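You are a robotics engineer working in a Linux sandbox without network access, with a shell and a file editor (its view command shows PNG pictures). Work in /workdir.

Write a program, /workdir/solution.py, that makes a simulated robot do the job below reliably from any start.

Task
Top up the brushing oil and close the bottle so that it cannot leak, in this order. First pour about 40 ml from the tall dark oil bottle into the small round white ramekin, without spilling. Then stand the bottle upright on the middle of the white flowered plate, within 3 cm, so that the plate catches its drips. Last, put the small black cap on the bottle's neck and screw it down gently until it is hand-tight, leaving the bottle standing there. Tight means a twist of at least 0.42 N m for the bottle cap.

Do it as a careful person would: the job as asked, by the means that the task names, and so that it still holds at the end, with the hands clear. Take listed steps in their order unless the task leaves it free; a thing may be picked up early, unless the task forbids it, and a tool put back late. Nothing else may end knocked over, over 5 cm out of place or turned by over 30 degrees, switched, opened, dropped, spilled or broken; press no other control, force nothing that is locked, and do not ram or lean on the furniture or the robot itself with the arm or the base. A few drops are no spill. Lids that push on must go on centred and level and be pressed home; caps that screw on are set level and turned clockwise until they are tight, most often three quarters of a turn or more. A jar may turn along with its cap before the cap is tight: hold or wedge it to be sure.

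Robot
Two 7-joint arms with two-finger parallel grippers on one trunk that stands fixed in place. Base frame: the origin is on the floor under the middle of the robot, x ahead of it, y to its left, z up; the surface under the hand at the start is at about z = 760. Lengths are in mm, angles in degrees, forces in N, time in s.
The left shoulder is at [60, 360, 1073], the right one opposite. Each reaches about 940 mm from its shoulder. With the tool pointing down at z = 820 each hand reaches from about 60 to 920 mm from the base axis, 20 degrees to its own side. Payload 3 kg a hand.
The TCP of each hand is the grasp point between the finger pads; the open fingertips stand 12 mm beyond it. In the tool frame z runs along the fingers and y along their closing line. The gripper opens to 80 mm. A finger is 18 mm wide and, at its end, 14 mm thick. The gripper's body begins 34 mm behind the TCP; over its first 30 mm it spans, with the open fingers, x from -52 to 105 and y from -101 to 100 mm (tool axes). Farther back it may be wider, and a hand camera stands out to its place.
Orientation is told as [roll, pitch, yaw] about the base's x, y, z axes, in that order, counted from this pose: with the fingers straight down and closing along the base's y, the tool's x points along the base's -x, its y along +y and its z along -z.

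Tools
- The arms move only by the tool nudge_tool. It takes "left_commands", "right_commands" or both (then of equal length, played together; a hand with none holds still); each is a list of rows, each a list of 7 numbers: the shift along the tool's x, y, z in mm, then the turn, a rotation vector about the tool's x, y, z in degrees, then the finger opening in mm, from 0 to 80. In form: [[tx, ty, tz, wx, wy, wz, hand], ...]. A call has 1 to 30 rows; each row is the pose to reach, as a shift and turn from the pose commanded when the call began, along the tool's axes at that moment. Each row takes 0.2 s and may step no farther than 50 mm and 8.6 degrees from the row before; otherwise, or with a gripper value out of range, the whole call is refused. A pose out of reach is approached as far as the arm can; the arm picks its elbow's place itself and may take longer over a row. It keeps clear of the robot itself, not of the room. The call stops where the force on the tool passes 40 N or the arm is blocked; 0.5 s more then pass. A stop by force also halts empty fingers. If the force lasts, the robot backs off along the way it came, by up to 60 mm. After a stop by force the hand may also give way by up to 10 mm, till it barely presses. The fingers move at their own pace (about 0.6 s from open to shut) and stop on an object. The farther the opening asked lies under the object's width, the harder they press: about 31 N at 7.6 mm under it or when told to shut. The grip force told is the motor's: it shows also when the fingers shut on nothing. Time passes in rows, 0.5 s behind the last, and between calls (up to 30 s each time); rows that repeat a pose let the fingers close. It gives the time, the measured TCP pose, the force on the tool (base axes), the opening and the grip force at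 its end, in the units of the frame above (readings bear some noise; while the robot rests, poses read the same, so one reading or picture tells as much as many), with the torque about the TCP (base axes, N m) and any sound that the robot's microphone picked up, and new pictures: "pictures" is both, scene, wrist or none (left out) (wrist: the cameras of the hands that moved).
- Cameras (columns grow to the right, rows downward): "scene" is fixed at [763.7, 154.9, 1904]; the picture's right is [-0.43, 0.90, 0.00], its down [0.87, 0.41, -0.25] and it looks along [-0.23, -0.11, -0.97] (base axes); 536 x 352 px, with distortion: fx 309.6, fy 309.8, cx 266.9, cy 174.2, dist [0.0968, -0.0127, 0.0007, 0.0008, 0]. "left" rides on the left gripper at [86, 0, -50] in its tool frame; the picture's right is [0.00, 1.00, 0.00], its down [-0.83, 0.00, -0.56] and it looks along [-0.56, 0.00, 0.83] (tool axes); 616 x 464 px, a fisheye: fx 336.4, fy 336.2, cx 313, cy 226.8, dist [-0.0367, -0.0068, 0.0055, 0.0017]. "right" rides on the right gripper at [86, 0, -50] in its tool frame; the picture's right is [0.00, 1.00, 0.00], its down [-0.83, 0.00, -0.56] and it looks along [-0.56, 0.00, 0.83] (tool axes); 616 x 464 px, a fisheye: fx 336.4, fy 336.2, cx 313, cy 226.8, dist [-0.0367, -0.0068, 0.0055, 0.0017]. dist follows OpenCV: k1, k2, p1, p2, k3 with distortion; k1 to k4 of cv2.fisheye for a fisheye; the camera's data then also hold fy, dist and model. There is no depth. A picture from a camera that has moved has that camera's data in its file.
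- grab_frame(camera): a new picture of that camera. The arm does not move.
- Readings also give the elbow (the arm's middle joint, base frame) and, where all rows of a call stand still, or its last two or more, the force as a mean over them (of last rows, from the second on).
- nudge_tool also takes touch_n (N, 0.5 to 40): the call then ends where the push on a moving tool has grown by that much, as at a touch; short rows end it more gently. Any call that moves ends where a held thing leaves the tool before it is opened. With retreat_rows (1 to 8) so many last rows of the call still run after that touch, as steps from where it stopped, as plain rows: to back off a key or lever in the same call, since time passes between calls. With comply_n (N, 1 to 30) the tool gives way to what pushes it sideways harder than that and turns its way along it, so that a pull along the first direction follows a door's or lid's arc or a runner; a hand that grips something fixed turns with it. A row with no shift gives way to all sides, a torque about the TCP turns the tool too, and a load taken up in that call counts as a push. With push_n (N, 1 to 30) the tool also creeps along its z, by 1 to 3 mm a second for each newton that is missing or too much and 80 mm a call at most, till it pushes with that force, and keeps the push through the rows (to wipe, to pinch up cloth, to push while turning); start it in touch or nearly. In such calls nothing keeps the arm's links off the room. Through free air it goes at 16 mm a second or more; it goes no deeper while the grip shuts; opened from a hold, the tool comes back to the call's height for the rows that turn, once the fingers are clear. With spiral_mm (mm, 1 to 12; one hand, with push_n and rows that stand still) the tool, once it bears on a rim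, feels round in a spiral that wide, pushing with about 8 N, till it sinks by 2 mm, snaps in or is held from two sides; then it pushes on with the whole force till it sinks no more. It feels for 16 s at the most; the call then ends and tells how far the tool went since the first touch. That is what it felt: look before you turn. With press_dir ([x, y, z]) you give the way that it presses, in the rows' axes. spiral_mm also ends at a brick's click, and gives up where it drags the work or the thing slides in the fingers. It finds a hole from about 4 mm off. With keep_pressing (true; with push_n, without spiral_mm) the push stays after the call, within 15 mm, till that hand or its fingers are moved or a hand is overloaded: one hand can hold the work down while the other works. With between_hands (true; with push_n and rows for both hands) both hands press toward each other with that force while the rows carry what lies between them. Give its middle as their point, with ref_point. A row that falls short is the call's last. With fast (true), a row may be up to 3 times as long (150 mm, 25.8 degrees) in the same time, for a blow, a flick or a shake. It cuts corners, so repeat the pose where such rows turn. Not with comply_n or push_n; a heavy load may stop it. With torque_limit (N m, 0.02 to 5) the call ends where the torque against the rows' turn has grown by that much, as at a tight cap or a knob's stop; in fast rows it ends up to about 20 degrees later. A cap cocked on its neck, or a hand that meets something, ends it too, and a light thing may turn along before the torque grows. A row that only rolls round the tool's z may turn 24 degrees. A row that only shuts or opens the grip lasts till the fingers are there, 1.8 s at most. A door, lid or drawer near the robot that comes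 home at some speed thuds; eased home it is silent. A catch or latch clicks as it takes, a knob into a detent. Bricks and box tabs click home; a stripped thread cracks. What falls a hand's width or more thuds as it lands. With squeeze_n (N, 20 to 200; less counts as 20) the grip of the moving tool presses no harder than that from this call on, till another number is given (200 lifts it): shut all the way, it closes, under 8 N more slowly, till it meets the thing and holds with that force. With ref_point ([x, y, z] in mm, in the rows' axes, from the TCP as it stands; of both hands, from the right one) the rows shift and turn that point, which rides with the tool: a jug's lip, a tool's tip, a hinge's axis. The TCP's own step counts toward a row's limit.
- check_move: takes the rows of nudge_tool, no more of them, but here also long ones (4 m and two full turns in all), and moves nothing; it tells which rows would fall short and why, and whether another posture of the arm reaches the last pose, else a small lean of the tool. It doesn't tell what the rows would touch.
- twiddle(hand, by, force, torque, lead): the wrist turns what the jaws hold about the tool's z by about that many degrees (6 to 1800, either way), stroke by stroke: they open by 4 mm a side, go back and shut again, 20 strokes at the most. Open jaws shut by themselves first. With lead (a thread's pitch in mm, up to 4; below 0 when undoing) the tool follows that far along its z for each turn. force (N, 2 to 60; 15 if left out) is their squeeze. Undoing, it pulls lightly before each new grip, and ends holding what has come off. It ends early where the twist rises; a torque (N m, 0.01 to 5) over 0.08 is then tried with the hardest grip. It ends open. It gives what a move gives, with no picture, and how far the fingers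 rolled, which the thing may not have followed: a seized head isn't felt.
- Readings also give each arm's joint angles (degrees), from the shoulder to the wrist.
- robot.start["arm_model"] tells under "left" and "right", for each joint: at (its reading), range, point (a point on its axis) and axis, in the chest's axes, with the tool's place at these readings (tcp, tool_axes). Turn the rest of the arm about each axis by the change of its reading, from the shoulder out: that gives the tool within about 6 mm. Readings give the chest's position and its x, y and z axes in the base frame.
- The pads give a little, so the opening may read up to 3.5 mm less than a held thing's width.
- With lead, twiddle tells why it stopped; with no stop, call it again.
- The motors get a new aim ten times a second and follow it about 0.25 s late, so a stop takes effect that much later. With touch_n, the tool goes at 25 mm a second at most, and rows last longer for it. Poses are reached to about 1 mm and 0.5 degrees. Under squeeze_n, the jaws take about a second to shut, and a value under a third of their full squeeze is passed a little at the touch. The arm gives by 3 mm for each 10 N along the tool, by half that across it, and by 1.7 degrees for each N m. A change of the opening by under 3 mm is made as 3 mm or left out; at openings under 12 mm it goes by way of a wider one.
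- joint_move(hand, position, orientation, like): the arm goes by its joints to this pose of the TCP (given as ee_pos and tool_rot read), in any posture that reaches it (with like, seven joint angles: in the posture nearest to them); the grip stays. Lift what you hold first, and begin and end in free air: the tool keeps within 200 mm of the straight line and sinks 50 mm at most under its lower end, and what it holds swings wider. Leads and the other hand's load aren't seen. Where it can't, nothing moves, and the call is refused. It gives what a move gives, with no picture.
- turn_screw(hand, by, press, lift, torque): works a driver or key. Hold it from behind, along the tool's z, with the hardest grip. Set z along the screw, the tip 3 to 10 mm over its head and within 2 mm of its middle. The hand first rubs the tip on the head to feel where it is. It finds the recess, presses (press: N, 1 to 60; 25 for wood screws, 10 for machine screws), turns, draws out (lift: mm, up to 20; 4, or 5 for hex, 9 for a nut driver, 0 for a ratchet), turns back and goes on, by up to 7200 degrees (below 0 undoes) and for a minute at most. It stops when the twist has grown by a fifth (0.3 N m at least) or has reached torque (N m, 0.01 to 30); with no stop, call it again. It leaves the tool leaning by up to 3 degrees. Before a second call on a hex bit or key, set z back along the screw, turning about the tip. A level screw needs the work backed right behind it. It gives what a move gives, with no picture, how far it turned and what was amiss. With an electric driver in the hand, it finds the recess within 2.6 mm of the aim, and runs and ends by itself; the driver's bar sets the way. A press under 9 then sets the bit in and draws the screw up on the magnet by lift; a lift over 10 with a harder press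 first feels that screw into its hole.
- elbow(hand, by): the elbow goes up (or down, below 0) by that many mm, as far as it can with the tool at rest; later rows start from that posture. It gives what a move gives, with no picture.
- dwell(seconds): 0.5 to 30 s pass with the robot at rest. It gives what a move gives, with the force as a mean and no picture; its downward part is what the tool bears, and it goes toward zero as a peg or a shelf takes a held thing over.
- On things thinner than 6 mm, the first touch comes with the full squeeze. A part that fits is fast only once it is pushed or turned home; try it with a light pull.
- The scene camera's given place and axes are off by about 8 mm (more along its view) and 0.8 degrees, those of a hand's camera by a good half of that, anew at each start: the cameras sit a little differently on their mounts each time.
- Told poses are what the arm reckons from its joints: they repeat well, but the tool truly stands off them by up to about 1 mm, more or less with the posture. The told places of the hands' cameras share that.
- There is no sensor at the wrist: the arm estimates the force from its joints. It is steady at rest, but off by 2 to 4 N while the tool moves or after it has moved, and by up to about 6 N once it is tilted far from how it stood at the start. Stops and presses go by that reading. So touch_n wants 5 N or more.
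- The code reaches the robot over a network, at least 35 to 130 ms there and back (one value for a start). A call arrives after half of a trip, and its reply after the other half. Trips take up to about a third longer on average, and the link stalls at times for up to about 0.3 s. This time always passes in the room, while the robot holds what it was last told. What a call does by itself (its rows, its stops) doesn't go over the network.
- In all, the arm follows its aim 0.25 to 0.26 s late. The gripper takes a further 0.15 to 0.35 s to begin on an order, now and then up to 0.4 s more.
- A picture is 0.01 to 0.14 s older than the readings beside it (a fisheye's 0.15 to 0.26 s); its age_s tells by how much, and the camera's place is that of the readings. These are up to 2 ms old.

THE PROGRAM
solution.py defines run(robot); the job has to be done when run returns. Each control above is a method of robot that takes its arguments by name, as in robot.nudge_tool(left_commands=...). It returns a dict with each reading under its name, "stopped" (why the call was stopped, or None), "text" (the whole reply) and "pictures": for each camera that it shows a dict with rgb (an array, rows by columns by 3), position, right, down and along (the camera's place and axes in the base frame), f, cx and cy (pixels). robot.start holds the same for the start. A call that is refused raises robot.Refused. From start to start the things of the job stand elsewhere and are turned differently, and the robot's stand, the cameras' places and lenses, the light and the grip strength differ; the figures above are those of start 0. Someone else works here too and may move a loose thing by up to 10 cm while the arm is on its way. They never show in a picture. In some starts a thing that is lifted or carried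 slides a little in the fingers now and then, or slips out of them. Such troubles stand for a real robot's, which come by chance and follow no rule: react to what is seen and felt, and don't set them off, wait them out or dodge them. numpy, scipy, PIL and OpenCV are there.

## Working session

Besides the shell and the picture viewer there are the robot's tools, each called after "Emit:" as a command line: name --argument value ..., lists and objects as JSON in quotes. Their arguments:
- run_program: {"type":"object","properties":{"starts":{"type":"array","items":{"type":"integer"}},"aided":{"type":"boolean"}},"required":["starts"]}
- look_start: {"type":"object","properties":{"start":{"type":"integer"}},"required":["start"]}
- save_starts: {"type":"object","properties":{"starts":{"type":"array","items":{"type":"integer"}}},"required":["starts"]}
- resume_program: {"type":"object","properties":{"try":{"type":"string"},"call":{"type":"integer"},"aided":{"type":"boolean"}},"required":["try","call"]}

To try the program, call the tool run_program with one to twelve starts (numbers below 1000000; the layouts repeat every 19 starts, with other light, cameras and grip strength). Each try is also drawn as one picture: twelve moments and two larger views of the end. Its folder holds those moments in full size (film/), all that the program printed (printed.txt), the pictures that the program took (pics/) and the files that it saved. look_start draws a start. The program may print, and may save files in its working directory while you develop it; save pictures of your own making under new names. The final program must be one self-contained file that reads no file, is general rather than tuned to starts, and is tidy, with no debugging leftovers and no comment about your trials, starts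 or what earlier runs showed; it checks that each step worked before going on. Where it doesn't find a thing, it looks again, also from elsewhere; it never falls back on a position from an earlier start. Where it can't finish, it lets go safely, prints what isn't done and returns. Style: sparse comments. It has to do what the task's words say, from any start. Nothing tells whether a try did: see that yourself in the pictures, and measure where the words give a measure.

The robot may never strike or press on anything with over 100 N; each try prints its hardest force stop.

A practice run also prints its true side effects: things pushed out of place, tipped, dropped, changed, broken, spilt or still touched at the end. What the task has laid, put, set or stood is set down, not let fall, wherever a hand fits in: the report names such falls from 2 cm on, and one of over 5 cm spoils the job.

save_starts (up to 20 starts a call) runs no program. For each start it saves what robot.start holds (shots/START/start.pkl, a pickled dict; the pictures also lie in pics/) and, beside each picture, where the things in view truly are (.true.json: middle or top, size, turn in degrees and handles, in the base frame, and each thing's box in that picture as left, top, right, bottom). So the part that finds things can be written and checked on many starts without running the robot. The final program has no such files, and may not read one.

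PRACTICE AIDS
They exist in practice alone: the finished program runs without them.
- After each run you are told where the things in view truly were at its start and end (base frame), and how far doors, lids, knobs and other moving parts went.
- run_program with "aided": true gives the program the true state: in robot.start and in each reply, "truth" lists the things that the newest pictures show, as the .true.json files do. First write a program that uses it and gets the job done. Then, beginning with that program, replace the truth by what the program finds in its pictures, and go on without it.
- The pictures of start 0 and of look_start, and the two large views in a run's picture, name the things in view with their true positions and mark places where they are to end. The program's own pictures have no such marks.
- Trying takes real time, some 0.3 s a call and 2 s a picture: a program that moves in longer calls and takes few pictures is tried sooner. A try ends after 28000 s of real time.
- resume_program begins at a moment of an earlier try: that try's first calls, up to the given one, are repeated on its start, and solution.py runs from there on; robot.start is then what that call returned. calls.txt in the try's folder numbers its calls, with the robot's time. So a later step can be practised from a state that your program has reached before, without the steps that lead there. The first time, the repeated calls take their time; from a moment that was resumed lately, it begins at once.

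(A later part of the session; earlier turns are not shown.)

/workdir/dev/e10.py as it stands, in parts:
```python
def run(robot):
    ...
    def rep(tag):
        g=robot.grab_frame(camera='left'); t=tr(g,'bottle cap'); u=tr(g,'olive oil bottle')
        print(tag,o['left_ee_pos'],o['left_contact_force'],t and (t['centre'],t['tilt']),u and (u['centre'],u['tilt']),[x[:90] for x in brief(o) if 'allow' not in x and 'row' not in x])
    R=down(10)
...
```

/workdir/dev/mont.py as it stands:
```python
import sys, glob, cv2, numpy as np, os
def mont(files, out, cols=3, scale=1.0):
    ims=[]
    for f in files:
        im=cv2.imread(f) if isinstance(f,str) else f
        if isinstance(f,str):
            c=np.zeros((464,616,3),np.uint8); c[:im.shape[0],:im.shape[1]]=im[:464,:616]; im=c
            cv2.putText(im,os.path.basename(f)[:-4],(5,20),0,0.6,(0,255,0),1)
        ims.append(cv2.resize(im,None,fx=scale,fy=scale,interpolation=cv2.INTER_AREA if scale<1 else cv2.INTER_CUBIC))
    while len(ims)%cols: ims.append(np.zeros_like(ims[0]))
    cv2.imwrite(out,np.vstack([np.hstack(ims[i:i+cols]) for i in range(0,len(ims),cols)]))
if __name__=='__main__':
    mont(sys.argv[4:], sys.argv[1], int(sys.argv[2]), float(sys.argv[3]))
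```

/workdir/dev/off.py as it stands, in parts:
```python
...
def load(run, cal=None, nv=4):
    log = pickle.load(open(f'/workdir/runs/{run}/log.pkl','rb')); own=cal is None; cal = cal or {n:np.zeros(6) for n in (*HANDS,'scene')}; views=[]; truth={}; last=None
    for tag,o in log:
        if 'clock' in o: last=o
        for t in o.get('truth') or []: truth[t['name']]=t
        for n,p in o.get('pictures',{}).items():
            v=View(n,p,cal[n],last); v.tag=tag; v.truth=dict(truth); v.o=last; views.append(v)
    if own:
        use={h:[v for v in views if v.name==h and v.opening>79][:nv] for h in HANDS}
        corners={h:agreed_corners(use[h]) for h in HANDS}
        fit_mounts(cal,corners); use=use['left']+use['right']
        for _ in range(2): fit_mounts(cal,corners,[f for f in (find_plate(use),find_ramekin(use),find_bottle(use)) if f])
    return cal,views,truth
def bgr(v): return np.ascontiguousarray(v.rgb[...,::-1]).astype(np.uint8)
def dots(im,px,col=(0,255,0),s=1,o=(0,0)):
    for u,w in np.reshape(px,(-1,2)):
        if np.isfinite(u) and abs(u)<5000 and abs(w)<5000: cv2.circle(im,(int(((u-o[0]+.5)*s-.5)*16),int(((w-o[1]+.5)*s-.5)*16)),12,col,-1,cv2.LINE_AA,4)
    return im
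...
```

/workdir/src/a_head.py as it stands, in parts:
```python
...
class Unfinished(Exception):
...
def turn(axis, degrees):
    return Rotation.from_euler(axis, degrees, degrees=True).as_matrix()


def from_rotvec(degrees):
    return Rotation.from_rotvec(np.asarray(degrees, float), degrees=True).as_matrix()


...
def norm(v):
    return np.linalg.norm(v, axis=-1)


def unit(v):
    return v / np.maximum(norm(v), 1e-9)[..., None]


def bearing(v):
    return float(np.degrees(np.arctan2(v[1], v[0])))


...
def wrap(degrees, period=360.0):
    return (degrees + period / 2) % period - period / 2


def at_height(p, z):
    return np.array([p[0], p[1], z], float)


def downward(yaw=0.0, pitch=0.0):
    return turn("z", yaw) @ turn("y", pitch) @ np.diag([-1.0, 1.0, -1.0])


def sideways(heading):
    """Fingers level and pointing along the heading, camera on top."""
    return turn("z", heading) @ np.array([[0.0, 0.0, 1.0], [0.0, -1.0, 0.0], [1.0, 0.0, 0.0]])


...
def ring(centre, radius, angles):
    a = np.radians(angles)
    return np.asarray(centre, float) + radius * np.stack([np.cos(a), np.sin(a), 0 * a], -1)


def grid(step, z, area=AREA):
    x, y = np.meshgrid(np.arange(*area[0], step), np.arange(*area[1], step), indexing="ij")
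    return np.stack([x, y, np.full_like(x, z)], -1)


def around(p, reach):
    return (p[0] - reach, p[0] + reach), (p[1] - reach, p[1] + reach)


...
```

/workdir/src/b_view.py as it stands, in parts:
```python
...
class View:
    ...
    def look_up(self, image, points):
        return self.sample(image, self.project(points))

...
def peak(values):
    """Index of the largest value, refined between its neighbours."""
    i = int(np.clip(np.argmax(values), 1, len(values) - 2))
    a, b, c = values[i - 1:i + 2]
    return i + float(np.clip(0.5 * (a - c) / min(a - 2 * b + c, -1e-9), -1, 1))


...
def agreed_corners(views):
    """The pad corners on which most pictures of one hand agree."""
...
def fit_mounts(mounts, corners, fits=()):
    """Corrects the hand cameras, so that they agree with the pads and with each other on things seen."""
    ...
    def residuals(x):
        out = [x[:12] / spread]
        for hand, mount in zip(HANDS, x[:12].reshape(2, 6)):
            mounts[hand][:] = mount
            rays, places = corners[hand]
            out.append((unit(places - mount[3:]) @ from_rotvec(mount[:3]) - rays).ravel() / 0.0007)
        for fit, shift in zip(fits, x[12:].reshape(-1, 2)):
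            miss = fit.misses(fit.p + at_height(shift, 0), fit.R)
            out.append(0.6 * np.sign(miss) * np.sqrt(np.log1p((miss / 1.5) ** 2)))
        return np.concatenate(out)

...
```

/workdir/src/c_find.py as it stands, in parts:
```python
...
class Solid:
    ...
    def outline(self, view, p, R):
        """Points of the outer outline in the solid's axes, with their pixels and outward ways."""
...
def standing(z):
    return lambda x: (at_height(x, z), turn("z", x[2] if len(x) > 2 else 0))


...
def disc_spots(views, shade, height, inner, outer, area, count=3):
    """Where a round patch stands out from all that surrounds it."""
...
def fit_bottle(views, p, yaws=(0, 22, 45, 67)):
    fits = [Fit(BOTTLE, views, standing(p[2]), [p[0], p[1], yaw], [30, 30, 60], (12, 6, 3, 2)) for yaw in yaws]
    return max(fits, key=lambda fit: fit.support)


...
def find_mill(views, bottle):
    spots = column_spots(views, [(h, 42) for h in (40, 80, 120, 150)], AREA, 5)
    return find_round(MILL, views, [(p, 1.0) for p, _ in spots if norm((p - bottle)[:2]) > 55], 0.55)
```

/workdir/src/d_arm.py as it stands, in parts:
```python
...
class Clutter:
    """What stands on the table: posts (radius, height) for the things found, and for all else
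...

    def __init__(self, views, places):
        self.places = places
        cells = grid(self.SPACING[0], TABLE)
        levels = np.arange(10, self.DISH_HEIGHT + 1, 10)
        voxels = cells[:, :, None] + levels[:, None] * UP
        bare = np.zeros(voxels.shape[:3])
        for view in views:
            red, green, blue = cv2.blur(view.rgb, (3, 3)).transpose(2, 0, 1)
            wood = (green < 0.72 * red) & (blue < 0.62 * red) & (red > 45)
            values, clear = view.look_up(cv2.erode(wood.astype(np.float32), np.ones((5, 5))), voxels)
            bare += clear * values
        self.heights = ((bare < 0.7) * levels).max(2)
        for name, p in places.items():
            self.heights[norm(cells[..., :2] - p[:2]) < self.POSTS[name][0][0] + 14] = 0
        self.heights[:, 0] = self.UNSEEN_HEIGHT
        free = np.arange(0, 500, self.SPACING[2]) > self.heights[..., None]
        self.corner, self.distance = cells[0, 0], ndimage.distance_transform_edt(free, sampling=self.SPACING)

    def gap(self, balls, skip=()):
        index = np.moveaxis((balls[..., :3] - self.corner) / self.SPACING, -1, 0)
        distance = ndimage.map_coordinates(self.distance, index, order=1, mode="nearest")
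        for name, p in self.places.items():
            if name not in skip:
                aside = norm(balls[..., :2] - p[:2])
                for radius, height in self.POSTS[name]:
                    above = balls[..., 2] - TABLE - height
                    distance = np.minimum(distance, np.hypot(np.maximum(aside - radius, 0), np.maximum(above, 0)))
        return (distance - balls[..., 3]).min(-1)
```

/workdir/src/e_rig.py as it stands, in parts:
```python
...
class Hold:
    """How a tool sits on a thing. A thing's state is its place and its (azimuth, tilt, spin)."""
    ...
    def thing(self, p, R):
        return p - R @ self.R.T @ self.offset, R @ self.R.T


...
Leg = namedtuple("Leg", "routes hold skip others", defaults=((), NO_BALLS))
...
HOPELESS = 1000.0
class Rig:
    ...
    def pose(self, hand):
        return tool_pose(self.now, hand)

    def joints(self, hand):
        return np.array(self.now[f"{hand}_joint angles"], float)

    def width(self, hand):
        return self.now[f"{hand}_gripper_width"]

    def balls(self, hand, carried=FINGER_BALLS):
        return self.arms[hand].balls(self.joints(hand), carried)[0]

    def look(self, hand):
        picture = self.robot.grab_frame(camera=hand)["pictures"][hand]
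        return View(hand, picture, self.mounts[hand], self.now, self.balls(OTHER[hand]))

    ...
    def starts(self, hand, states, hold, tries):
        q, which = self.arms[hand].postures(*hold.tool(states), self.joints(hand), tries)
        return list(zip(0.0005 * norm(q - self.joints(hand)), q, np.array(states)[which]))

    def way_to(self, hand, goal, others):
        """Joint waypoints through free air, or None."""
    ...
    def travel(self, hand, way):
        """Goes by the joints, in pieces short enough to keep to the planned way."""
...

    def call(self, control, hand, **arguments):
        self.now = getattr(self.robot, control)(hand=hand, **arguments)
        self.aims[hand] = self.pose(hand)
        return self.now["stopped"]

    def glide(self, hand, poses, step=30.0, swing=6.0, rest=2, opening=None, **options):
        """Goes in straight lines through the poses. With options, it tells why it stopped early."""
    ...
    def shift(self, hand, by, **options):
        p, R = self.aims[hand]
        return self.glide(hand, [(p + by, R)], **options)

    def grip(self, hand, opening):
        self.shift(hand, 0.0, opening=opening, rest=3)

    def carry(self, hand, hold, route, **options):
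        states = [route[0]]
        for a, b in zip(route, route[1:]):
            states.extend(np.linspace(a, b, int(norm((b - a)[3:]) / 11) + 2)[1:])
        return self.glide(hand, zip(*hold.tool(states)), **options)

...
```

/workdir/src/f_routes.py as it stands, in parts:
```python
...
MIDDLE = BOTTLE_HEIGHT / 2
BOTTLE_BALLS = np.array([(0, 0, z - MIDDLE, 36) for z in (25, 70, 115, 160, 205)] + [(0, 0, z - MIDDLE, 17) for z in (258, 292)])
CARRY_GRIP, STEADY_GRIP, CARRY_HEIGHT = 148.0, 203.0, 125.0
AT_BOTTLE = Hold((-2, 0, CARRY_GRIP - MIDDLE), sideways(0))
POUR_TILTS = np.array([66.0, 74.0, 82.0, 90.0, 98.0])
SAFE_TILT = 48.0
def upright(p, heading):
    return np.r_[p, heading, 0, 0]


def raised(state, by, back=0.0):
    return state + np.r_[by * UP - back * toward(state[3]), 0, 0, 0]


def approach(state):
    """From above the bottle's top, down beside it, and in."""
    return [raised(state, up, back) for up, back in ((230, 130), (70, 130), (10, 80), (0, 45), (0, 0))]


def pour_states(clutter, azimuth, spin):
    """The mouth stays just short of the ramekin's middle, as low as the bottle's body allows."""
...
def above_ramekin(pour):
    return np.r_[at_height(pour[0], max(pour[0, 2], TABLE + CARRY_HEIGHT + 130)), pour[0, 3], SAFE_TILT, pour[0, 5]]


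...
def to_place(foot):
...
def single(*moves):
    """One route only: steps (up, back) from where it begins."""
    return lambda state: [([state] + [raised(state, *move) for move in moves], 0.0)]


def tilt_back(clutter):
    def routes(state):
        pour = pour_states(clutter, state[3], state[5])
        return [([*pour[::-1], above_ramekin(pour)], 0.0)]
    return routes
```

```bash
cd /workdir && python3 - <<'EOF'
p='src/f_routes.py'; s=open(p).read()
s=s.replace('''AT_BOTTLE = Hold((-2, 0, CARRY_GRIP - MIDDLE), sideways(0))
''','''AT_BOTTLE = Hold((-4, 0, CARRY_GRIP - MIDDLE), turn("y", 6) @ sideways(0))
ON_BOTTLE = Hold(AT_BOTTLE.offset, AT_BOTTLE.R, BOTTLE_BALLS)
CAP_OPENING, CAP_LIFT, OVER_NECK = 60.0, 200.0, 50.0
''')
s=s.replace('''def tilt_back(clutter):''','''def at_cap(lean):
    return Hold((0, 0, 15 + abs(lean) / 12), downward(0, lean), fingers=np.array([(0, y, -26, 12) for y in (-44, 44)]))


def to_neck(neck):
    def routes(state):
        for change in range(-180, 181, 15):
            goal = upright(neck + OVER_NECK * UP, state[3] + change)
            yield [state, raised(state, goal[2] - state[2]), goal, raised(goal, -OVER_NECK - 10)], 0.0
    return routes


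def tilt_back(clutter):''')
s=s.rstrip('\n')+'''


def sights(zeniths, distances, price=lambda azimuth: 0.0):
    return [(a, z, d, price(a)) for a, z, d in itertools.product(range(0, 360, 20), zeniths, distances)]


def from_the_side(heading):
    return lambda azimuth: 0.8 * np.cos(np.radians(azimuth - heading)) ** 2


'''
open(p,'w').write(s)
EOF
cat > src/g_job.py <<'EOF'
# ---------------------------------------------------------------- the job

PORTION = 40.0
TIGHT = 0.6
SEAT_DEPTH = 10.0
TOURS = {"left": [((520, 200, 1220), 0, 25), ((740, 270, 1200), -85, 5), ((520, 300, 1170), -35, -15)],
         "right": [((440, -330, 1220), 0, 25), ((700, -380, 1200), 75, 5), ((430, -430, 1150), 40, -15)]}
FINDERS = {"bottle": find_bottle, "plate": find_plate, "ramekin": find_ramekin, "cap": find_cap}


class Gauge:
    """Reads what was added to the ramekin off its far wall, from a camera that stands still."""

    RADIUS, HEIGHTS = 38.0, np.arange(4, 40, 0.2)

    def __init__(self, view, ramekin):
        angles = bearing(ramekin - view.place) + np.arange(-46, 47, 2.0)
        self.wall = ring(ramekin, self.RADIUS, angles)[:, None] + self.HEIGHTS[:, None] * UP
        self.level = self.HEIGHTS[np.argmax(np.median(self._rises(view), axis=0) * (self.HEIGHTS < 33))]
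        self.zero = self._level(view)

    def _rises(self, view):
        blue = view.look_up(cv2.GaussianBlur(view.rgb[..., 2], (0, 0), 0.7), self.wall)[0]
        return ndimage.gaussian_filter1d(np.log(blue + 20), 3, axis=1, order=1)

    def _level(self, view):
        rises = self._rises(view) * (abs(self.HEIGHTS - self.level - 1) < 4.5)
        levels = np.sort(np.interp([peak(rise) for rise in rises], range(len(self.HEIGHTS)), self.HEIGHTS))
        self.level = levels[len(levels) // 4:-len(levels) // 4].mean()
        return self.level

    def added(self, view):
        return (self._level(view) - self.zero) * np.pi * self.RADIUS ** 2 / 1000


class Job:
    def __init__(self, robot):
        self.rig = Rig(robot)
        self.places, self.bottle_yaw, self.poured = {}, 0.0, 0.0
        self.carrier, self.hold, self.state = "right", None, None
        self.lookout = None

    @property
    def helper(self):
        return OTHER[self.carrier]

    # Looking

    def survey(self):
        rig = self.rig
        seen = {hand: [rig.first_views[hand]] for hand in HANDS}
        for hand in HANDS:
            for p, yaw, pitch in TOURS[hand]:
                rig.glide(hand, [(np.array(p, float), downward(yaw, pitch))], step=45, swing=8, rest=3)
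                seen[hand].append(rig.look(hand))
        views = seen["left"] + seen["right"]
        corners = {hand: agreed_corners(seen[hand]) for hand in HANDS}
        fits = {}
        for _ in range(3):
            fit_mounts(rig.mounts, corners, list(fits.values()))
            fits = {name: fit for name in ("bottle", "plate", "ramekin") if (fit := FINDERS[name](views))}
        for name in FINDERS:
            self.note(name, fits.get(name) or FINDERS[name](views))
        self.note("mill", find_mill(views, self.places.get("bottle", np.zeros(3))))
        rig.clutter = Clutter(views, self.places)
        for name in ("bottle", "plate", "ramekin"):
            if name not in self.places:
                self.search(name)

    def note(self, name, fit):
        if fit:
            self.places[name] = fit.p
            if name == "bottle":
                self.bottle_yaw = fit.x[2]
        return fit

    def refind(self, name, views):
        return self.note(name, FINDERS[name](views, around(self.places[name], 130)))

    def search(self, name):
        """Looks the table over, patch by patch."""
        views = []
        for x, y in ((780, 60), (780, -150), (550, 200), (480, -50), (380, -330), (650, -350)):
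            self.watch(ring((x, y, TABLE), 150, range(0, 360, 45)), sights([20, 40], [430]))
            views.append(self.rig.look(self.helper))
            if self.note(name, FINDERS[name](views[-2:], around((x, y), 250))):
                return
        raise Unfinished(f"the {name} was not found")

    def carrier_balls(self):
        return self.rig.balls(self.carrier, (self.hold or AT_BOTTLE).balls)

    def watch(self, points, options, path=None):
        """Brings the helper to see the points, out of the way of the carrier's coming path."""
        now = self.carrier_balls()
        swept = now[None] if path is None else self.rig.arms[self.carrier].balls(path, (self.hold or ON_BOTTLE).balls)
        self.lookout = points, options, path
        blockers = swept[-1][cdist(swept[-1][:, :3], points).min(1) > swept[-1][:, 3]]
        self.rig.watch(self.helper, points, options, now, swept.reshape(-1, 4), blockers)

    def observe(self, measure, tries=3):
        """Measures in the helper's picture, from other sides if need be; None if it never works."""
        for attempt in range(tries):
            view = self.rig.look(self.helper)
            if (result := measure(view)) or attempt == tries - 1:
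                return result
            points, options, path = self.lookout
            failed = bearing(points.mean(0) - view.place)
            self.watch(points, [(a, z, d + 25, price + 3 * (abs(wrap(a - failed)) < 35)) for a, z, d, price in options], path)

    def has_moved(self, name, slack):
        before = self.places[name]
        if not self.observe(lambda view: self.refind(name, [view])):
            self.search(name)
            return True
        return norm(self.places[name] - before) > slack

    # The bottle

    def standing_state(self, heading, grip=CARRY_GRIP):
        middle = self.places["bottle"] + (MIDDLE + grip - CARRY_GRIP) * UP
        return upright(middle, heading + wrap(self.bottle_yaw - heading, 90))

    def plate_legs(self):
        down = -CARRY_HEIGHT
        up = down + STEADY_GRIP - CARRY_GRIP
        return [Leg(to_place(self.places["plate"] + PLATE_FLOOR * UP), self.hold or ON_BOTTLE, ["bottle"]),
                Leg(single((down, 0), (up, 0), (up, 70), (up + 60, 90)), AT_BOTTLE, ["bottle"])]

    def pour_legs(self):
        return [Leg(routes(self.rig.clutter), self.hold or ON_BOTTLE, ["bottle"]) for routes in (to_ramekin, tilt_back)
                ] + self.plate_legs()

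    def plan_grasp(self, hands, grip, legs):
        rig, plans = self.rig, []
        for hand, quarter in itertools.product(hands, range(4)):
            way = approach(self.standing_state(wrap(self.bottle_yaw + 90 * quarter), grip))
            if abs(wrap(way[0][3] - bearing(way[0][:3] - rig.arms[hand].shoulder))) < 135:
                route = way + [raised(way[-1], CARRY_HEIGHT)]
                first = Leg(lambda state: [(route, 0.6 * (hand == "left"))], AT_BOTTLE, ["bottle"])
                if plan := rig.plan(hand, rig.starts(hand, way[:1], AT_BOTTLE, 200), [first, *legs]):
                    plans.append((hand, plan))
        if not plans:
            raise Unfinished("no hand can get at the bottle")
        return min(plans, key=lambda option: option[1].cost)

    def watch_bottle(self, foot, heading, path=None):
        points = foot + np.arange(0, BOTTLE_HEIGHT + CARRY_HEIGHT, 30.0)[:, None] * UP
        points = np.r_[points, ring(foot, 100, range(0, 360, 45))]
        self.watch(points, sights([45, 58], [400, 480], from_the_side(heading)), path)

    def refind_bottle(self, views):
        fit = fit_bottle(views, self.places["bottle"], self.bottle_yaw + np.array([0, -8, 8]))
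        return self.note("bottle", fit) if fit.support > 0.6 else self.refind("bottle", views)

    def take_bottle(self, hands, grip, legs=()):
        rig = self.rig
        for _ in range(6):
            self.carrier, plan = self.plan_grasp(hands, grip, legs)
            hand, planned = self.carrier, plan.routes[0][-2]
            self.watch_bottle(self.places["bottle"], planned[3], plan.paths[0])
            rig.reach(hand, plan.paths[0][0], rig.balls(self.helper))
            behind = [plan.routes[0][0]]
            for i in range(1, len(approach(planned)) + 1):
                fit = self.refind_bottle([rig.look(h) for h in HANDS[:2 if i < 5 else 0] or [self.helper]])
                self.state = self.standing_state(planned[3], grip)
                print("  bottle", i, hand, self.state.round(1), fit and round(fit.support, 2))
                if not fit or norm(self.state[:3] - planned[:3]) > 9 or abs(self.state[3] - planned[3]) > 12:
                    break
                if i == len(approach(planned)):
                    rig.grip(hand, 0)
                    if abs(rig.width(hand) - 58) < 5:
                        return
                    rig.grip(hand, 80)
                    break
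                behind.append(approach(self.state)[i])
                rig.carry(hand, AT_BOTTLE, behind[-1:], step=20)
            rig.carry(hand, AT_BOTTLE, behind[::-1])
            if not fit:
                self.search("bottle")
        raise Unfinished("the bottle could not be gripped")

    def move_bottle(self, route, **options):
        self.rig.carry(self.carrier, self.hold, route, **{"step": 22, "swing": 4.5, **options})
        self.state = np.array(route[-1])

    def held_bottle(self, view):
        """The bottle as it hangs in the hand: slid along its axis, along the fingers, and swung."""
        p, R = self.rig.pose(self.carrier)
        middle, axes = ON_BOTTLE.thing(p, R)

        def place(x):
            swung = axes @ turn("y", x[3])
            return middle + axes @ [x[1], x[2], 0] - (MIDDLE + x[0]) * swung[:, 2], swung

        fits = [Fit(BOTTLE, [view], place, [slid, 0, 0, 0], [20, 3, 1.5, 6], (12, 6, 3, 2)) for slid in (0, 15, 35)]
        fit = max(fits, key=lambda fit: fit.support)
        print("  held", fit.x.round(1), [round(f.support, 2) for f in fits], fit.count)
        return fit if fit.support > 0.5 and fit.count > 40 else None

    def check_hold(self):
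        """Takes in how the bottle hangs now, and tells whether it is still held well."""
        fit = abs(self.rig.width(self.carrier) - 58) < 6 and self.observe(self.held_bottle)
        if not fit:
            return False
        p, R = self.rig.pose(self.carrier)
        self.hold = Hold((p - fit.p) @ fit.R - MIDDLE * UP, fit.R.T @ R, BOTTLE_BALLS)
        return fit.x[0] < 14 and abs(fit.x[3]) < 6

    def lower_bottle(self, most):
        stopped = self.rig.shift(self.carrier, -most * UP, step=3, rest=0, touch_n=9)
        print("  lowered", stopped and stopped[:70], self.rig.pose(self.carrier)[0])
        return stopped

    def release_bottle(self):
        self.rig.grip(self.carrier, 80)
        self.hold = None

    def withdraw(self):
        p, R = self.rig.aims[self.carrier]
        back = -unit(at_height(R[:, 2], 0))
        self.rig.glide(self.carrier, [(p + 70 * back, R), (p + 90 * back + 60 * UP, R)], step=20)

    def pick_up_bottle(self):
        for _ in range(5):
            self.take_bottle(HANDS, CARRY_GRIP, self.pour_legs())
            self.hold, first = ON_BOTTLE, self.state
            for height in (35, CARRY_HEIGHT):
                try:
                    self.move_bottle([raised(first, height)], step=12)
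                except Halted:
                    break
                if not self.check_hold():
                    break
            else:
                del self.places["bottle"]
                return
            self.lower_bottle(self.rig.pose(self.carrier)[0][2] - TABLE - CARRY_GRIP + 6)
            self.release_bottle()
            self.withdraw()
            self.has_moved("bottle", 0)
        raise Unfinished("the bottle kept slipping")

    def plan_carry(self, legs):
        for count in range(len(legs), 0, -1):
            if plan := self.rig.plan(self.carrier, [(0.0, self.rig.joints(self.carrier), self.state)], legs[:count]):
                return plan
        raise Unfinished("there is no free way for the bottle")

    # Pouring

    def pour(self):
        self.pick_up_bottle()
        for _ in range(8):
            plan = self.plan_carry(self.pour_legs())
            ramekin, (azimuth, _, spin) = self.places["ramekin"], plan.routes[0][-1][3:]
            points = np.r_[ring(ramekin + 20 * UP, 38, range(0, 360, 30)), ring(ramekin + RIM_HEIGHT * UP, 70, range(0, 360, 60))]
            facing_mouth = sights([40, 50], [230, 290], lambda a: (wrap(a - azimuth - 180) ** 2 / 70 ** 2 - 1) ** 2 / 3)
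            self.watch(points, facing_mouth, plan.paths[0])
            if self.has_moved("ramekin", 15):
                continue
            self.move_bottle(plan.routes[0][:3])
            if self.has_moved("ramekin", 6):
                continue
            states = pour_states(self.rig.clutter, azimuth, spin)
            try:
                self.trickle(states)
            finally:
                self.move_bottle([*states[POUR_TILTS < self.state[4]][::-1], above_ramekin(states)])
            if self.poured > PORTION - 5:
                print(f"poured {self.poured:.0f} ml")
                return
        raise Unfinished(f"only {self.poured:.0f} ml were poured")

    def trickle(self, states):
        """Tips the bottle bit by bit, by the rise of the oil. Ends early if the ramekin has moved."""
        rig, ramekin, before = self.rig, self.places["ramekin"], self.poured
        gauge = Gauge(rig.look(self.helper), ramekin)

        def tip(tilt, rest=0):
            self.move_bottle([[np.interp(tilt, POUR_TILTS, column) for column in states.T]], rest=rest)
            view = rig.look(self.helper)
            rim = Fit(RIM, [view], standing(TABLE), ramekin[:2], [10, 10], (5, 3))
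            in_place = rim.support > 0.45 and norm(rim.p - ramekin) < 2
            if in_place:
                self.poured = before + gauge.added(view)
            print("  tip", round(tilt, 2), rig.now["clock"], round(self.poured, 1), round(gauge.level, 2), round(rim.support, 2))
            return in_place

        tilt, readings = POUR_TILTS[0], []
        tip(tilt, 2)
        self.check_hold()
        while tip(tilt):
            readings.append((rig.now["clock"], self.poured))
            (then, earlier), missing = readings[-3:][0], PORTION - self.poured
            flow = (self.poured - earlier) / max(rig.now["clock"] - then, 1.0)
            if missing < 0.7 * flow:
                tip(tilt - 7, 10)
                return
            if self.poured - before < 2:
                tilt += 1.0 if tilt < 78 else 0.6
            else:
                tilt += np.clip(0.12 * (np.clip(missing / 4, 1.8, 4) - flow), -0.5, 0.25)
            if tilt > POUR_TILTS[-1]:
                raise Unfinished(f"the bottle gave only {self.poured:.0f} ml")

    # Standing the bottle on the plate

    def stand_on_plate(self):
        for _ in range(8):
            plan = self.plan_carry(self.plate_legs())
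            heading = plan.routes[0][-1][3]
            self.watch_bottle(self.places["plate"], heading, np.concatenate(plan.paths))
            if self.has_moved("plate", 15):
                continue
            self.move_bottle(plan.routes[0])
            above = self.state
            for height in (60, 25, 12):
                self.check_hold()
                if self.has_moved("plate", 8):
                    self.move_bottle([above])
                    break
                self.move_bottle([upright(self.places["plate"] + (PLATE_FLOOR + MIDDLE + height) * UP, heading)], step=12)
            else:
                self.lower_bottle(30)
                self.release_bottle()
                self.places["bottle"], self.bottle_yaw = self.places["plate"] + PLATE_FLOOR * UP, heading
                fit = self.observe(lambda view: self.refind_bottle([view]))
                if not fit:
                    raise Unfinished("the bottle is not seen standing on the plate")
                print(f"the bottle stands {norm((fit.p - self.places['plate'])[:2]):.0f} mm from the plate's middle")
                self.state = self.standing_state(heading, STEADY_GRIP)
                self.rig.carry(self.carrier, AT_BOTTLE, [self.state], step=15)
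                self.rig.grip(self.carrier, 0)
                return
        raise Unfinished("the plate did not stay put")

    # The cap

    def find_loose_cap(self):
        if "cap" not in self.places:
            self.search("cap")
        self.watch(ring(self.places["cap"], 90, range(0, 360, 45)), sights([15, 35], [330, 430, 560]))
        self.has_moved("cap", 0)
        self.rig.clutter.carve([self.rig.look(self.helper)])

    def plan_cap(self, hand, others):
        rig, plans = self.rig, []
        neck = self.places["bottle"] + BOTTLE_HEIGHT * UP
        above = [upright(self.places["cap"] + CAP_LIFT * UP, yaw) for yaw in range(-180, 180, 10)]
        for lean in (0, 10, -10, 18, -18, 26, 34, 40):
            hold = at_cap(lean)
            legs = [Leg(single((-CAP_LIFT, 0), (0, 0)), hold, ["cap"], others), Leg(to_neck(neck), hold, ["cap"], others)]
            if plan := rig.plan(hand, rig.starts(hand, above, hold, 6), legs):
                plans.append((plan.cost + abs(lean) / 100, hold, plan))
        return min(plans, key=lambda option: option[0], default=(HOPELESS, None, None))

    def swap_hands(self):
        self.release_bottle()
        self.withdraw()
        self.take_bottle([self.helper], STEADY_GRIP)

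    def pick_up_cap(self):
        rig = self.rig
        for _ in range(6):
            self.find_loose_cap()
            costs = {hand: self.plan_cap(hand, NO_BALLS)[0] for hand in HANDS}
            print("  cap", self.places["cap"], costs)
            if costs[self.carrier] + 1.0 < costs[self.helper]:
                self.swap_hands()
            hand, planned = self.helper, self.places["cap"]
            cost, hold, plan = self.plan_cap(hand, self.carrier_balls())
            if not plan:
                raise Unfinished("no hand can get at the cap")
            rig.reach(hand, plan.paths[0][0], self.carrier_balls())
            above = plan.routes[0][0]
            print("  cap plan", hand, cost, hold.offset, above, plan.state)
            for height in (90, 35, 0):
                fit = self.refind("cap", [rig.look(hand)])
                print("  cap", height, fit and (fit.p, fit.support))
                if not fit or norm(fit.p - planned) > 10:
                    break
                rig.carry(hand, hold, [upright(fit.p + height * UP, above[3])], step=15, opening=CAP_OPENING)
            else:
                rig.grip(hand, 0)
            try:
                rig.carry(hand, hold, [above], step=20)
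                if self.has_cap():
                    rig.carry(hand, hold, plan.routes[1][:-1])
            except Halted:
                pass
            if self.has_cap():
                return hold, plan.routes[1][-2]
            rig.grip(hand, 80)
            rig.shift(hand, max(above[2] - rig.pose(hand)[0][2], 0) * UP)
        raise Unfinished("the cap could not be picked up")

    def has_cap(self):
        return abs(self.rig.width(self.helper) - 32) < 4

    def seat_cap(self, hold, state):
        rig, hand = self.rig, self.helper
        fit = self.refind_bottle([rig.look(hand)])
        print("  neck", fit and (fit.x, fit.support))
        neck = self.places["bottle"] + BOTTLE_HEIGHT * UP
        for _ in range(3):
            rig.carry(hand, hold, [upright(neck + 8 * UP, state[3])], step=10)
            rig.shift(hand, -25 * UP, step=1.5, rest=0, touch_n=6)
            print("  touch", hold.thing(*rig.pose(hand))[0] - neck)
            rig.shift(hand, 0.0, rest=4, push_n=8, spiral_mm=6, press_dir=(-UP @ rig.aims[hand][1]).tolist())
            foot = hold.thing(*rig.pose(hand))[0]
            print("  spiral", foot - neck)
            if neck[2] - foot[2] > SEAT_DEPTH / 2:
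                rig.grip(hand, 52)
                return upright(at_height(foot, neck[2] - SEAT_DEPTH), state[3])
        raise Unfinished("the cap would not go onto the neck")

    def screw_cap(self, seat):
        rig, hand = self.rig, self.helper
        rig.carry(hand, at_cap(0), [seat], swing=5)
        print("  twiddle", rig.call("twiddle", hand, by=720, force=25, torque=TIGHT, lead=3.6), rig.now["text"][-260:].replace("\n", "|"))
        print(rig.pose(hand)[0] - seat[:3])

    def close_bottle(self):
        self.screw_cap(self.seat_cap(*self.pick_up_cap()))
        self.rig.shift(self.helper, 80 * UP, step=15)
        self.release_bottle()
        self.withdraw()


def run(robot):
    job = Job(robot)
    job.survey()
    job.pour()
    job.stand_on_plate()
    job.close_bottle()
EOF
python3 - <<'EOF'
p='/workdir/src/e_rig.py'; s=open(p).read()
s=s.replace('''    def call(self, control''','''    def reach(self, hand, goal, others):
        way = self.way_to(hand, goal, others)
        if not way:
            raise Unfinished(f"the {hand} arm found no free way")
        self.travel(hand, way)

    def call(self, control''')
open(p,'w').write(s)
p='/workdir/src/d_arm.py'; s=open(p).read()
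a=s.index("    def __init__(self, views, places):"); b=s.index("    def gap(self, balls, skip")
s=s[:a]+'''    def __init__(self, views, places):
        self.places = places
        cells = grid(self.SPACING[0], TABLE)
        self.corner, self.levels = cells[0, 0], np.arange(10, self.DISH_HEIGHT + 1, 10)
        self.voxels = cells[:, :, None] + self.levels[:, None] * UP
        self.bare = np.zeros(self.voxels.shape[:3], bool)
        for name, p in places.items():
            self.bare[norm(cells[..., :2] - p[:2]) < self.POSTS[name][0][0] + 14] = True
        self.carve(views)

    def carve(self, views):
        for view in views:
            red, green, blue = cv2.blur(view.rgb, (3, 3)).transpose(2, 0, 1)
            wood = (green < 0.72 * red) & (blue < 0.62 * red) & (red > 45)
            values, clear = view.look_up(cv2.erode(wood.astype(np.float32), np.ones((5, 5))), self.voxels)
            self.bare |= clear & (values > 0.6)
        self.heights = (~self.bare * self.levels).max(2)
        self.heights[:, 0] = self.UNSEEN_HEIGHT
        free = np.arange(0, 500, self.SPACING[2]) > self.heights[..., None]
        self.distance = ndimage.distance_transform_edt(free, sampling=self.SPACING)

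'''+s[b:]
open(p,'w').write(s)
p='/workdir/src/b_view.py'; s=open(p).read()
s=s.replace('''            rays, places = corners[hand]
            out.append((unit(places - mount[3:]) @ from_rotvec(mount[:3]) - rays).ravel() / 0.0007)
''','''            if corners[hand]:
                rays, places = corners[hand]
                out.append((unit(places - mount[3:]) @ from_rotvec(mount[:3]) - rays).ravel() / 0.0007)
''')
open(p,'w').write(s)
EOF
cat > dev/logger.py <<'EOF'


import pickle as _pickle, time as _time, traceback as _tb
np.set_printoptions(precision=1, suppress=True, linewidth=200)
class _Proxy:
    def __init__(s, r): s._r, s.start, s.Refused, s.log = r, r.start, r.Refused, [('start', {}, dict(r.start))]
    def __getattr__(s, name):
        def call(**kw):
            try: out = getattr(s._r, name)(**kw)
            except s.Refused as e:
                s.log.append((name, kw, str(e))); raise
            s.log.append((name, kw, dict(out))); return out
        return call
_run = run
def run(robot):
    import builtins
    p = _Proxy(robot); lines = []; t0 = _time.time()
    def _print(*a):
        line = ' '.join(map(str, a)); lines.append(f"[{len(p.log)-1}] {line}")
        if not line.startswith('  '): builtins.print(line)
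    globals()['print'] = _print
    try: _run(p)
    except Exception: builtins.print(_tb.format_exc()[-900:])
    finally:
        _pickle.dump(p.log, open('log.pkl', 'wb')); open('debug.txt', 'w').write('\n'.join(lines) + '\n')
        builtins.print('real', round(_time.time() - t0))
EOF
cat > dev/build.sh <<'EOF'
cd /workdir; cat src/*.py > solution.py; [ "$1" = final ] || cat dev/logger.py >> solution.py; python3 -m py_compile solution.py && wc -l solution.py
EOF
sh dev/build.sh
```

```text
1341 solution.py
```

Emit:
run_program --starts '[0]' --aided true

```text
start 0: the program ran to its end; ended at 286 s after 274 calls; force stops 0; side effects: oil bottle is still touched; picture: runs/015_start0/film.png
truly, at the start (base frame, mm): olive oil bottle middle [745.0, 185.0, 913.0], turned -22.0 degrees; oil dish middle [384.0, -246.0, 783.0], turned 65.0 degrees; plate top [385.0, 54.0, 765.0], turned -171.0 degrees
truly, at the end (base frame, mm): olive oil bottle middle [389.0, 53.0, 918.0], turned -30.0 degrees; oil dish middle [384.0, -246.0, 783.0], turned 65.0 degrees; pepper mill middle [820.0, 340.0, 850.0], turned -90.0 degrees; flowered plate middle [385.0, 54.0, 769.0], turned -171.0 degrees; bottle cap middle [850.0, 230.0, 769.0], turned -90.0 degrees; salt shaker middle [840.0, 410.0, 804.0], turned -90.0 degrees; flour spoon middle [725.0, 410.0, 769.0], turned -87.0 degrees; dough ball middle [975.0, 450.0, 782.0]; flour tub middle [831.0, -51.0, 786.0], turned -122.0 degrees; mozzarella piece middle [632.0, -145.0, 794.0], turned -80.0 degrees; dough tray middle [1040.0, 450.0, 785.0], turned -90.0 degrees; mozzarella piece middle [649.0, -115.0, 790.0], turned -100.0 degrees; mozzarella piece middle [634.0, -169.0, 795.0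], turned -87.0 degrees; mozzarella piece middle [653.0, -142.0, 791.0], turned -92.0 degrees; mozzarella piece middle [663.0, -135.0, 778.0], turned -104.0 degrees; square bowl middle [684.0, -135.0, 804.0], turned -90.0 degrees
truly, parts that move: oven power switch turns from 0 (shut) to 90 (open) degrees: 0 at the start, 0 to 0 on the way, 0 at the end
poured 40 ml
the bottle stands 4 mm from the plate's middle
Traceback (most recent call last):
  File "solution.py", line 1337, in run
    try: _run(p)
         ~~~~^^^
  File "solution.py", line 1315, in run
    job.close_bottle()
    ~~~~~~~~~~~~~~~~^^
  File "solution.py", line 1304, in close_bottle
    self.screw_cap(self.seat_cap(*self.pick_up_cap()))
                                  ~~~~~~~~~~~~~~~~^^
  File "solution.py", line 1275, in pick_up_cap
    raise Unfinished("the cap could not be picked up")
<run_path>.Unfinished: the cap could not be picked up

real 630
```

```bash
cd /workdir; wc -l src/*; cut -c1-150 runs/015_start0/debug.txt; grep -c . runs/015_start0/calls.txt; ls runs/015_start0/pics/*.png | wc -l
```

```text
  106 src/a_head.py
  173 src/b_view.py
  183 src/c_find.py
  124 src/d_arm.py
  189 src/e_rig.py
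  104 src/f_routes.py
  436 src/g_job.py
 1315 total
[24]   bottle 1 left [747.4 185.9 913.   74.1   0.    0. ] 0.75
[27]   bottle 2 left [746.8 186.7 913.   70.1   0.    0. ] 0.89
[30]   bottle 3 left [746.4 186.9 913.   70.6   0.    0. ] 0.85
[33]   bottle 4 left [746.4 185.2 913.   66.8   0.    0. ] 0.81
[35]   bottle 5 left [746.  188.7 913.   69.    0.    0. ] 0.81
[38]   held [4.9 5.6 1.4 1.1] [0.93, 0.93, 0.69] 111
[40]   held [9.  2.7 0.4 1.6] [0.97, 0.97, 0.97] 88
[49]   tip 66.0 68.0 -0.0 14.09 0.93
[50]   held [12.   0.5  0.1  1.6] [0.77, 0.78, 0.78] 112
[52]   tip 66.0 69.0 0.0 14.1 0.93
[54]   tip 67.0 70.6 0.4 14.19 0.93
[56]   tip 68.0 71.4 0.3 14.17 0.93
[58]   tip 69.0 72.2 0.2 14.13 0.93
[60]   tip 70.0 73.0 0.2 14.14 0.93
[62]   tip 71.0 73.8 0.2 14.13 0.93
[64]   tip 72.0 74.7 0.4 14.19 0.92
[66]   tip 73.0 75.5 0.4 14.18 0.93
[68]   tip 74.0 76.3 0.6 14.22 0.93
[70]   tip 75.0 77.1 0.4 14.19 0.93
[72]   tip 76.0 77.9 0.5 14.2 0.93
[74]   tip 77.0 78.8 0.2 14.14 0.93
[76]   tip 78.0 79.7 0.5 14.2 0.93
[78]   tip 78.6 80.5 -0.1 14.06 0.93
[80]   tip 79.2 81.3 0.4 14.19 0.93
[82]   tip 79.8 82.1 0.2 14.14 0.93
[84]   tip 80.4 82.9 -0.2 14.04 0.93
[86]   tip 81.0 83.7 0.7 14.24 0.93
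[88]   tip 81.6 84.6 0.4 14.18 0.93
[90]   tip 82.2 85.5 -0.0 14.1 0.93
[92]   tip 82.8 86.3 0.2 14.13 0.92
[94]   tip 83.4 87.1 0.4 14.18 0.92
[96]   tip 84.0 87.9 0.0 14.1 0.93
[98]   tip 84.6 88.8 0.4 14.18 0.93
[100]   tip 85.2 89.6 -0.0 14.1 0.93
[102]   tip 85.8 90.4 0.2 14.14 0.93
[104]   tip 86.4 91.2 0.5 14.21 0.92
[106]   tip 87.0 92.0 1.7 14.46 0.93
[108]   tip 87.6 92.8 3.0 14.76 0.92
[110]   tip 87.85 93.6 8.3 15.92 0.93
[112]   tip 87.83 94.5 15.2 17.44 0.93
[114]   tip 87.46 95.3 19.6 18.42 0.93
[116]   tip 87.14 96.1 22.3 19.01 0.93
[118]   tip 87.08 96.9 24.9 19.6 0.9
[120]   tip 87.13 97.7 26.7 19.98 0.93
[122]   tip 87.2 98.5 29.4 20.57 0.93
[124]   tip 87.19 99.3 29.4 20.57 0.93
[126]   tip 87.31 100.2 32.6 21.28 0.93
[128]   tip 87.3 101.0 33.2 21.41 0.93
[130]   tip 87.25 101.8 34.4 21.67 0.92
[132]   tip 87.33 102.6 35.1 21.83 0.93
[134]   tip 87.4 103.4 36.4 22.12 0.92
[136]   tip 87.47 104.2 36.7 22.18 0.93
[138]   tip 87.57 105.0 37.5 22.36 0.93
[140]   tip 87.7 106.0 39.6 22.82 0.93
[142]   tip 80.7 109.0 39.9 22.88 0.93
[143] poured 40 ml
[149]   held [12.5  3.8  2.  -2.2] [0.84, 0.84, 0.65] 162
[152]   held [12.6  3.7  2.1 -2.1] [0.84, 0.86, 0.81] 172
[155]   held [12.5  3.6  1.6 -2.2] [0.88, 0.88, 0.78] 171
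[158]   lowered stopped in row 8 (left hand): the force on the tool changed by as much [385.5  48.8 923.9]
[160] the bottle stands 4 mm from the plate's middle
[167]   cap [851.6 233.8 760. ] {'left': np.float64(0.6652164707893042), 'right': 1000.0}
[182]   bottle 1 right [389.1  52.5 973.  148.9   0.    0. ] 0.67
[185]   bottle 2 right [389.2  53.2 973.  146.    0.    0. ] 0.76
[188]   bottle 3 right [388.8  53.3 973.  145.4   0.    0. ] 0.68
[191]   bottle 4 right [389.4  53.2 973.  147.9   0.    0. ] 0.72
[193]   bottle 5 right [391.2  53.2 973.  146.1   0.    0. ] 0.84
[196]   cap plan left 0.7020095310391261 [ 0.   0.  17.2] [ 851.6  233.8  960.  -130.     0.     0. ] [ 391.2   53.2 1061.  -205.     0.     0. ]
[197]   cap 90 (array([852.1, 227.8, 760. ]), 1.0)
[199]   cap 35 (array([852.1, 229.4, 760. ]), 1.0)
[201]   cap 0 None
[208]   cap [853.4 228.2 760. ] {'left': np.float64(0.6330648340744829), 'right': 1000.0}
[210]   cap plan left 0.7641729975363809 [ 0.   0.  17.8] [ 853.4  228.2  960.  -130.     0.     0. ] [ 391.2   53.2 1061.  -205.     0.     0. ]
[211]   cap 90 (array([851.8, 230.2, 760. ]), 1.0)
[213]   cap 35 (array([851.5, 229.3, 760. ]), 1.0)
[215]   cap 0 None
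[222]   cap [852.4 228.9 760. ] {'left': np.float64(0.6329634196421394), 'right': 1000.0}
[224]   cap plan left 0.709553519137847 [ 0.   0.  17.2] [ 852.4  228.9  960.  -130.     0.     0. ] [ 391.2   53.2 1061.  -205.     0.     0. ]
[225]   cap 90 (array([852.7, 228.8, 760. ]), 1.0)
[227]   cap 35 (array([851.8, 229.3, 760. ]), 1.0)
[229]   cap 0 None
[236]   cap [852.7 229.3 760. ] {'left': np.float64(0.6352300404451101), 'right': 1000.0}
[238]   cap plan left 0.7216902968187695 [ 0.   0.  17.2] [ 852.7  229.3  960.  -130.     0.     0. ] [ 391.2   53.2 1061.  -205.     0.     0. ]
[239]   cap 90 (array([852.1, 229.5, 760. ]), 1.0)
[241]   cap 35 (array([852. , 229.5, 760. ]), 1.0)
[243]   cap 0 None
[250]   cap [852.9 229.1 760. ] {'left': np.float64(0.6353000217713702), 'right': 1000.0}
[252]   cap plan left 0.7315305258502537 [ 0.   0.  17.2] [ 852.9  229.1  960.  -130.     0.     0. ] [ 391.2   53.2 1061.  -205.     0.     0. ]
[253]   cap 90 (array([851.3, 229.3, 760. ]), 1.0)
[255]   cap 35 (array([851.9, 229.4, 760. ]), 1.0)
[257]   cap 0 None
[264]   cap [852.5 229.9 760. ] {'left': np.float64(0.6351917839830525), 'right': 1000.0}
[266]   cap plan left 0.706136934823035 [ 0.   0.  17.2] [ 852.5  229.9  960.  -130.     0.     0. ] [ 391.2   53.2 1061.  -205.     0.     0. ]
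[267]   cap 90 (array([851.8, 229. , 760. ]), 1.0)
[269]   cap 35 (array([851.8, 229.1, 760. ]), 1.0)
[271]   cap 0 None
274
120
```

View /workdir/runs/015_start0/film.png

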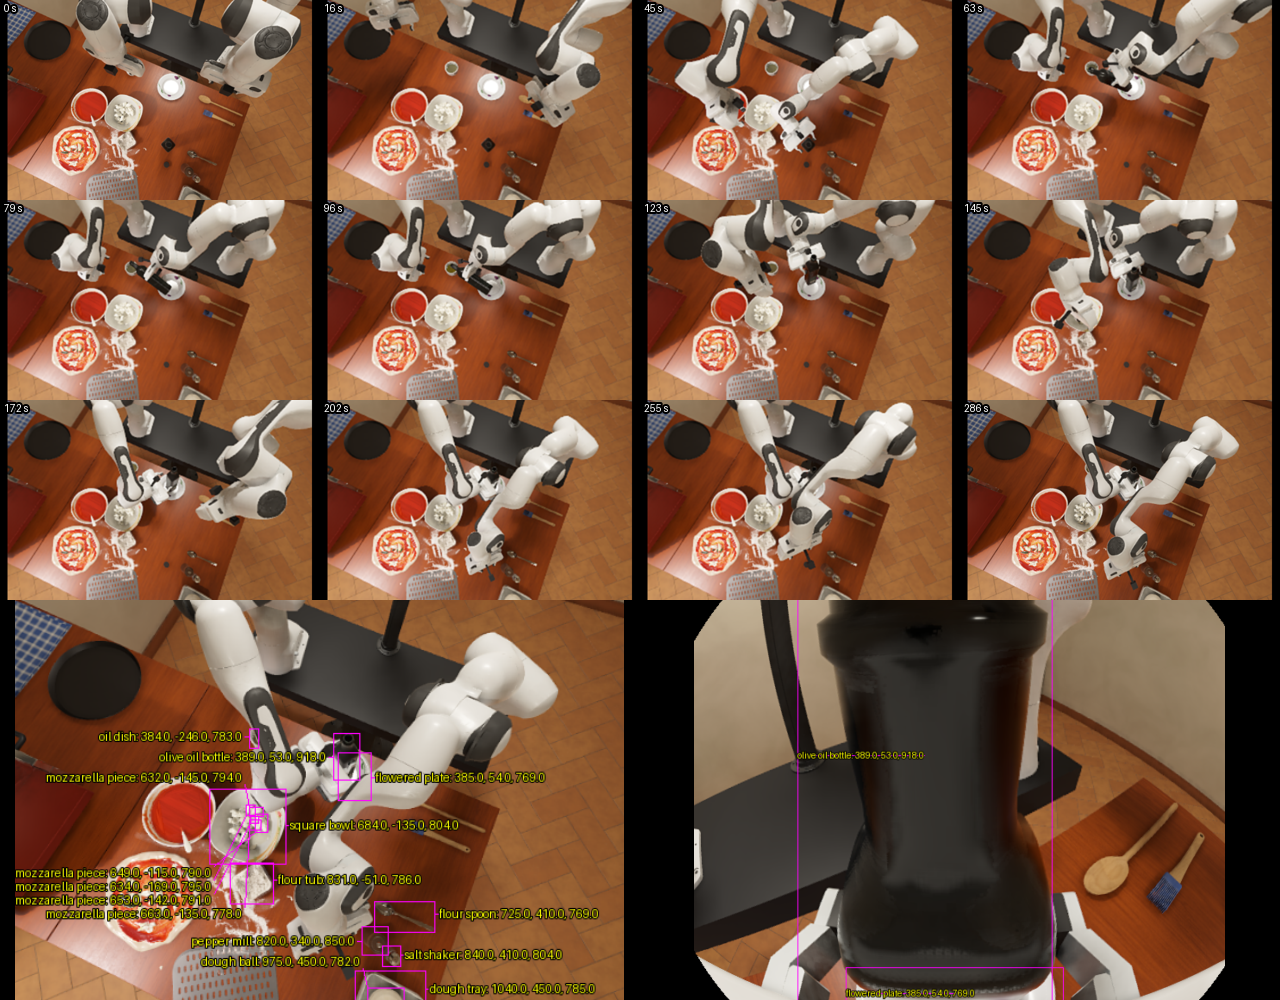

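```bash
cd /workdir && cat > dev/rep.py <<'EOF'
exec(open('/workdir/dev/off.py').read())
class Replay:
    class Refused(Exception): pass
    def __init__(s,run):
        s.log=pickle.load(open(f'/workdir/runs/{run}/log.pkl','rb')); s.start=s.log[0][2]; s.i=0
    def __getattr__(s,name):
        def call(**kw):
            s.i+=1; n,k,o=s.log[s.i]; assert n==name,(s.i,n,name); return o
        return call
class Run:
    def __init__(s,run):
        s.r=Replay(run); s.log=s.r.log; s.job=Job(s.r); s.rig=s.job.rig
        f=f'/workdir/runs/{run}/survey.pkl'
        if os.path.exists(f):
            m,pl,bare,yaw=pickle.load(open(f,'rb'))
            for h in HANDS: s.rig.mounts[h][:]=m[h]
            s.job.places.update(pl); s.job.bottle_yaw=yaw; s.rig.clutter=Clutter([],s.job.places); s.rig.clutter.bare=bare; s.rig.clutter.carve([])
        else:
            s.job.survey(); pickle.dump((s.rig.mounts,s.job.places,s.rig.clutter.bare,s.job.bottle_yaw),open(f,'wb'))
    def now(s,i):
        while not (isinstance(s.log[i][2],dict) and 'left_ee_pos' in s.log[i][2]): i-=1
        return s.log[i][2]
    def view(s,i):
        s.rig.now=s.now(i); s.r.i=i-1; v=s.rig.look(s.log[i][1]['camera']); v.i=i; return v
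    def truth(s,i,name):
        for t in s.log[i][2].get('truth') or []:
            if name in t['name']: return t
def show(v,solid=None,p=None,R=np.eye(3),gain=1.3):
    im=np.clip(255*(bgr(v)/255.)**(1/gain),0,255).astype(np.uint8)
    if solid: dots(im,solid.outline(v,p,R)[1])
    cv2.putText(im,f"{v.i} {v.name}",(5,20),0,0.6,(0,255,0),1)
    return im
EOF
cat > dev/t16.py <<'EOF'
exec(open('dev/rep.py').read())
r=Run('015_start0'); ims=[]
for i in (38,40,50,100,141,149,152,155):
    v=r.view(i); t=r.truth(i,'oil bottle'); p,R=r.rig.pose('left'); m,A=ON_BOTTLE.thing(p,R)
    r.job.carrier='left'; f=r.job.held_bottle(v)
    print(i,t and ((np.array(t['centre'])-m)@A,t['tilt'],np.degrees(np.arccos(A[2,2])).round(1)))
    if i in (38,40,50,141,149): ims.append(show(v,BOTTLE,f.p,f.R))
for i in (23,26,29,32,33):
    v=r.view(i); ims.append(show(v,BOTTLE,np.array([745,185,760.]),turn('z',-22)))
for i in (199,201): v=r.view(i); ims.append(show(v,CAP,np.array([850,230,760.])))
print(disc_spots([v], darkness, 9, 11, 27, around([850,230],130), 5))
mont(ims,'tmp/m.png',4,0.62)
EOF
python3 dev/t16.py
```

```text
  held [4.9 5.6 1.4 1.1] [0.93, 0.93, 0.69] 111
38 (array([-0.07,  0.65, -4.5 ]), 1, np.float64(0.3))
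  held [9.  2.7 0.4 1.6] [0.97, 0.97, 0.97] 88
40 (array([  0.18,   1.17, -10.46]), 1, np.float64(0.8))
  held [12.   0.5  0.1  1.6] [0.77, 0.78, 0.78] 112
50 (array([ -0.79,   0.2 , -12.46]), 66, np.float64(64.6))
  held [16.7  1.4 -3.9  1.8] [0.88, 0.88, 0.89] 181
100 (array([ -1.08,   0.65, -11.8 ]), 86, np.float64(84.1))Traceback (most recent call last):
  File "/workdir/dev/t16.py", line 4, in <module>
    v=r.view(i); t=r.truth(i,'oil bottle'); p,R=r.rig.pose('left'); m,A=ON_BOTTLE.thing(p,R)
  File "<string>", line 24, in view
KeyError: 'camera'
```

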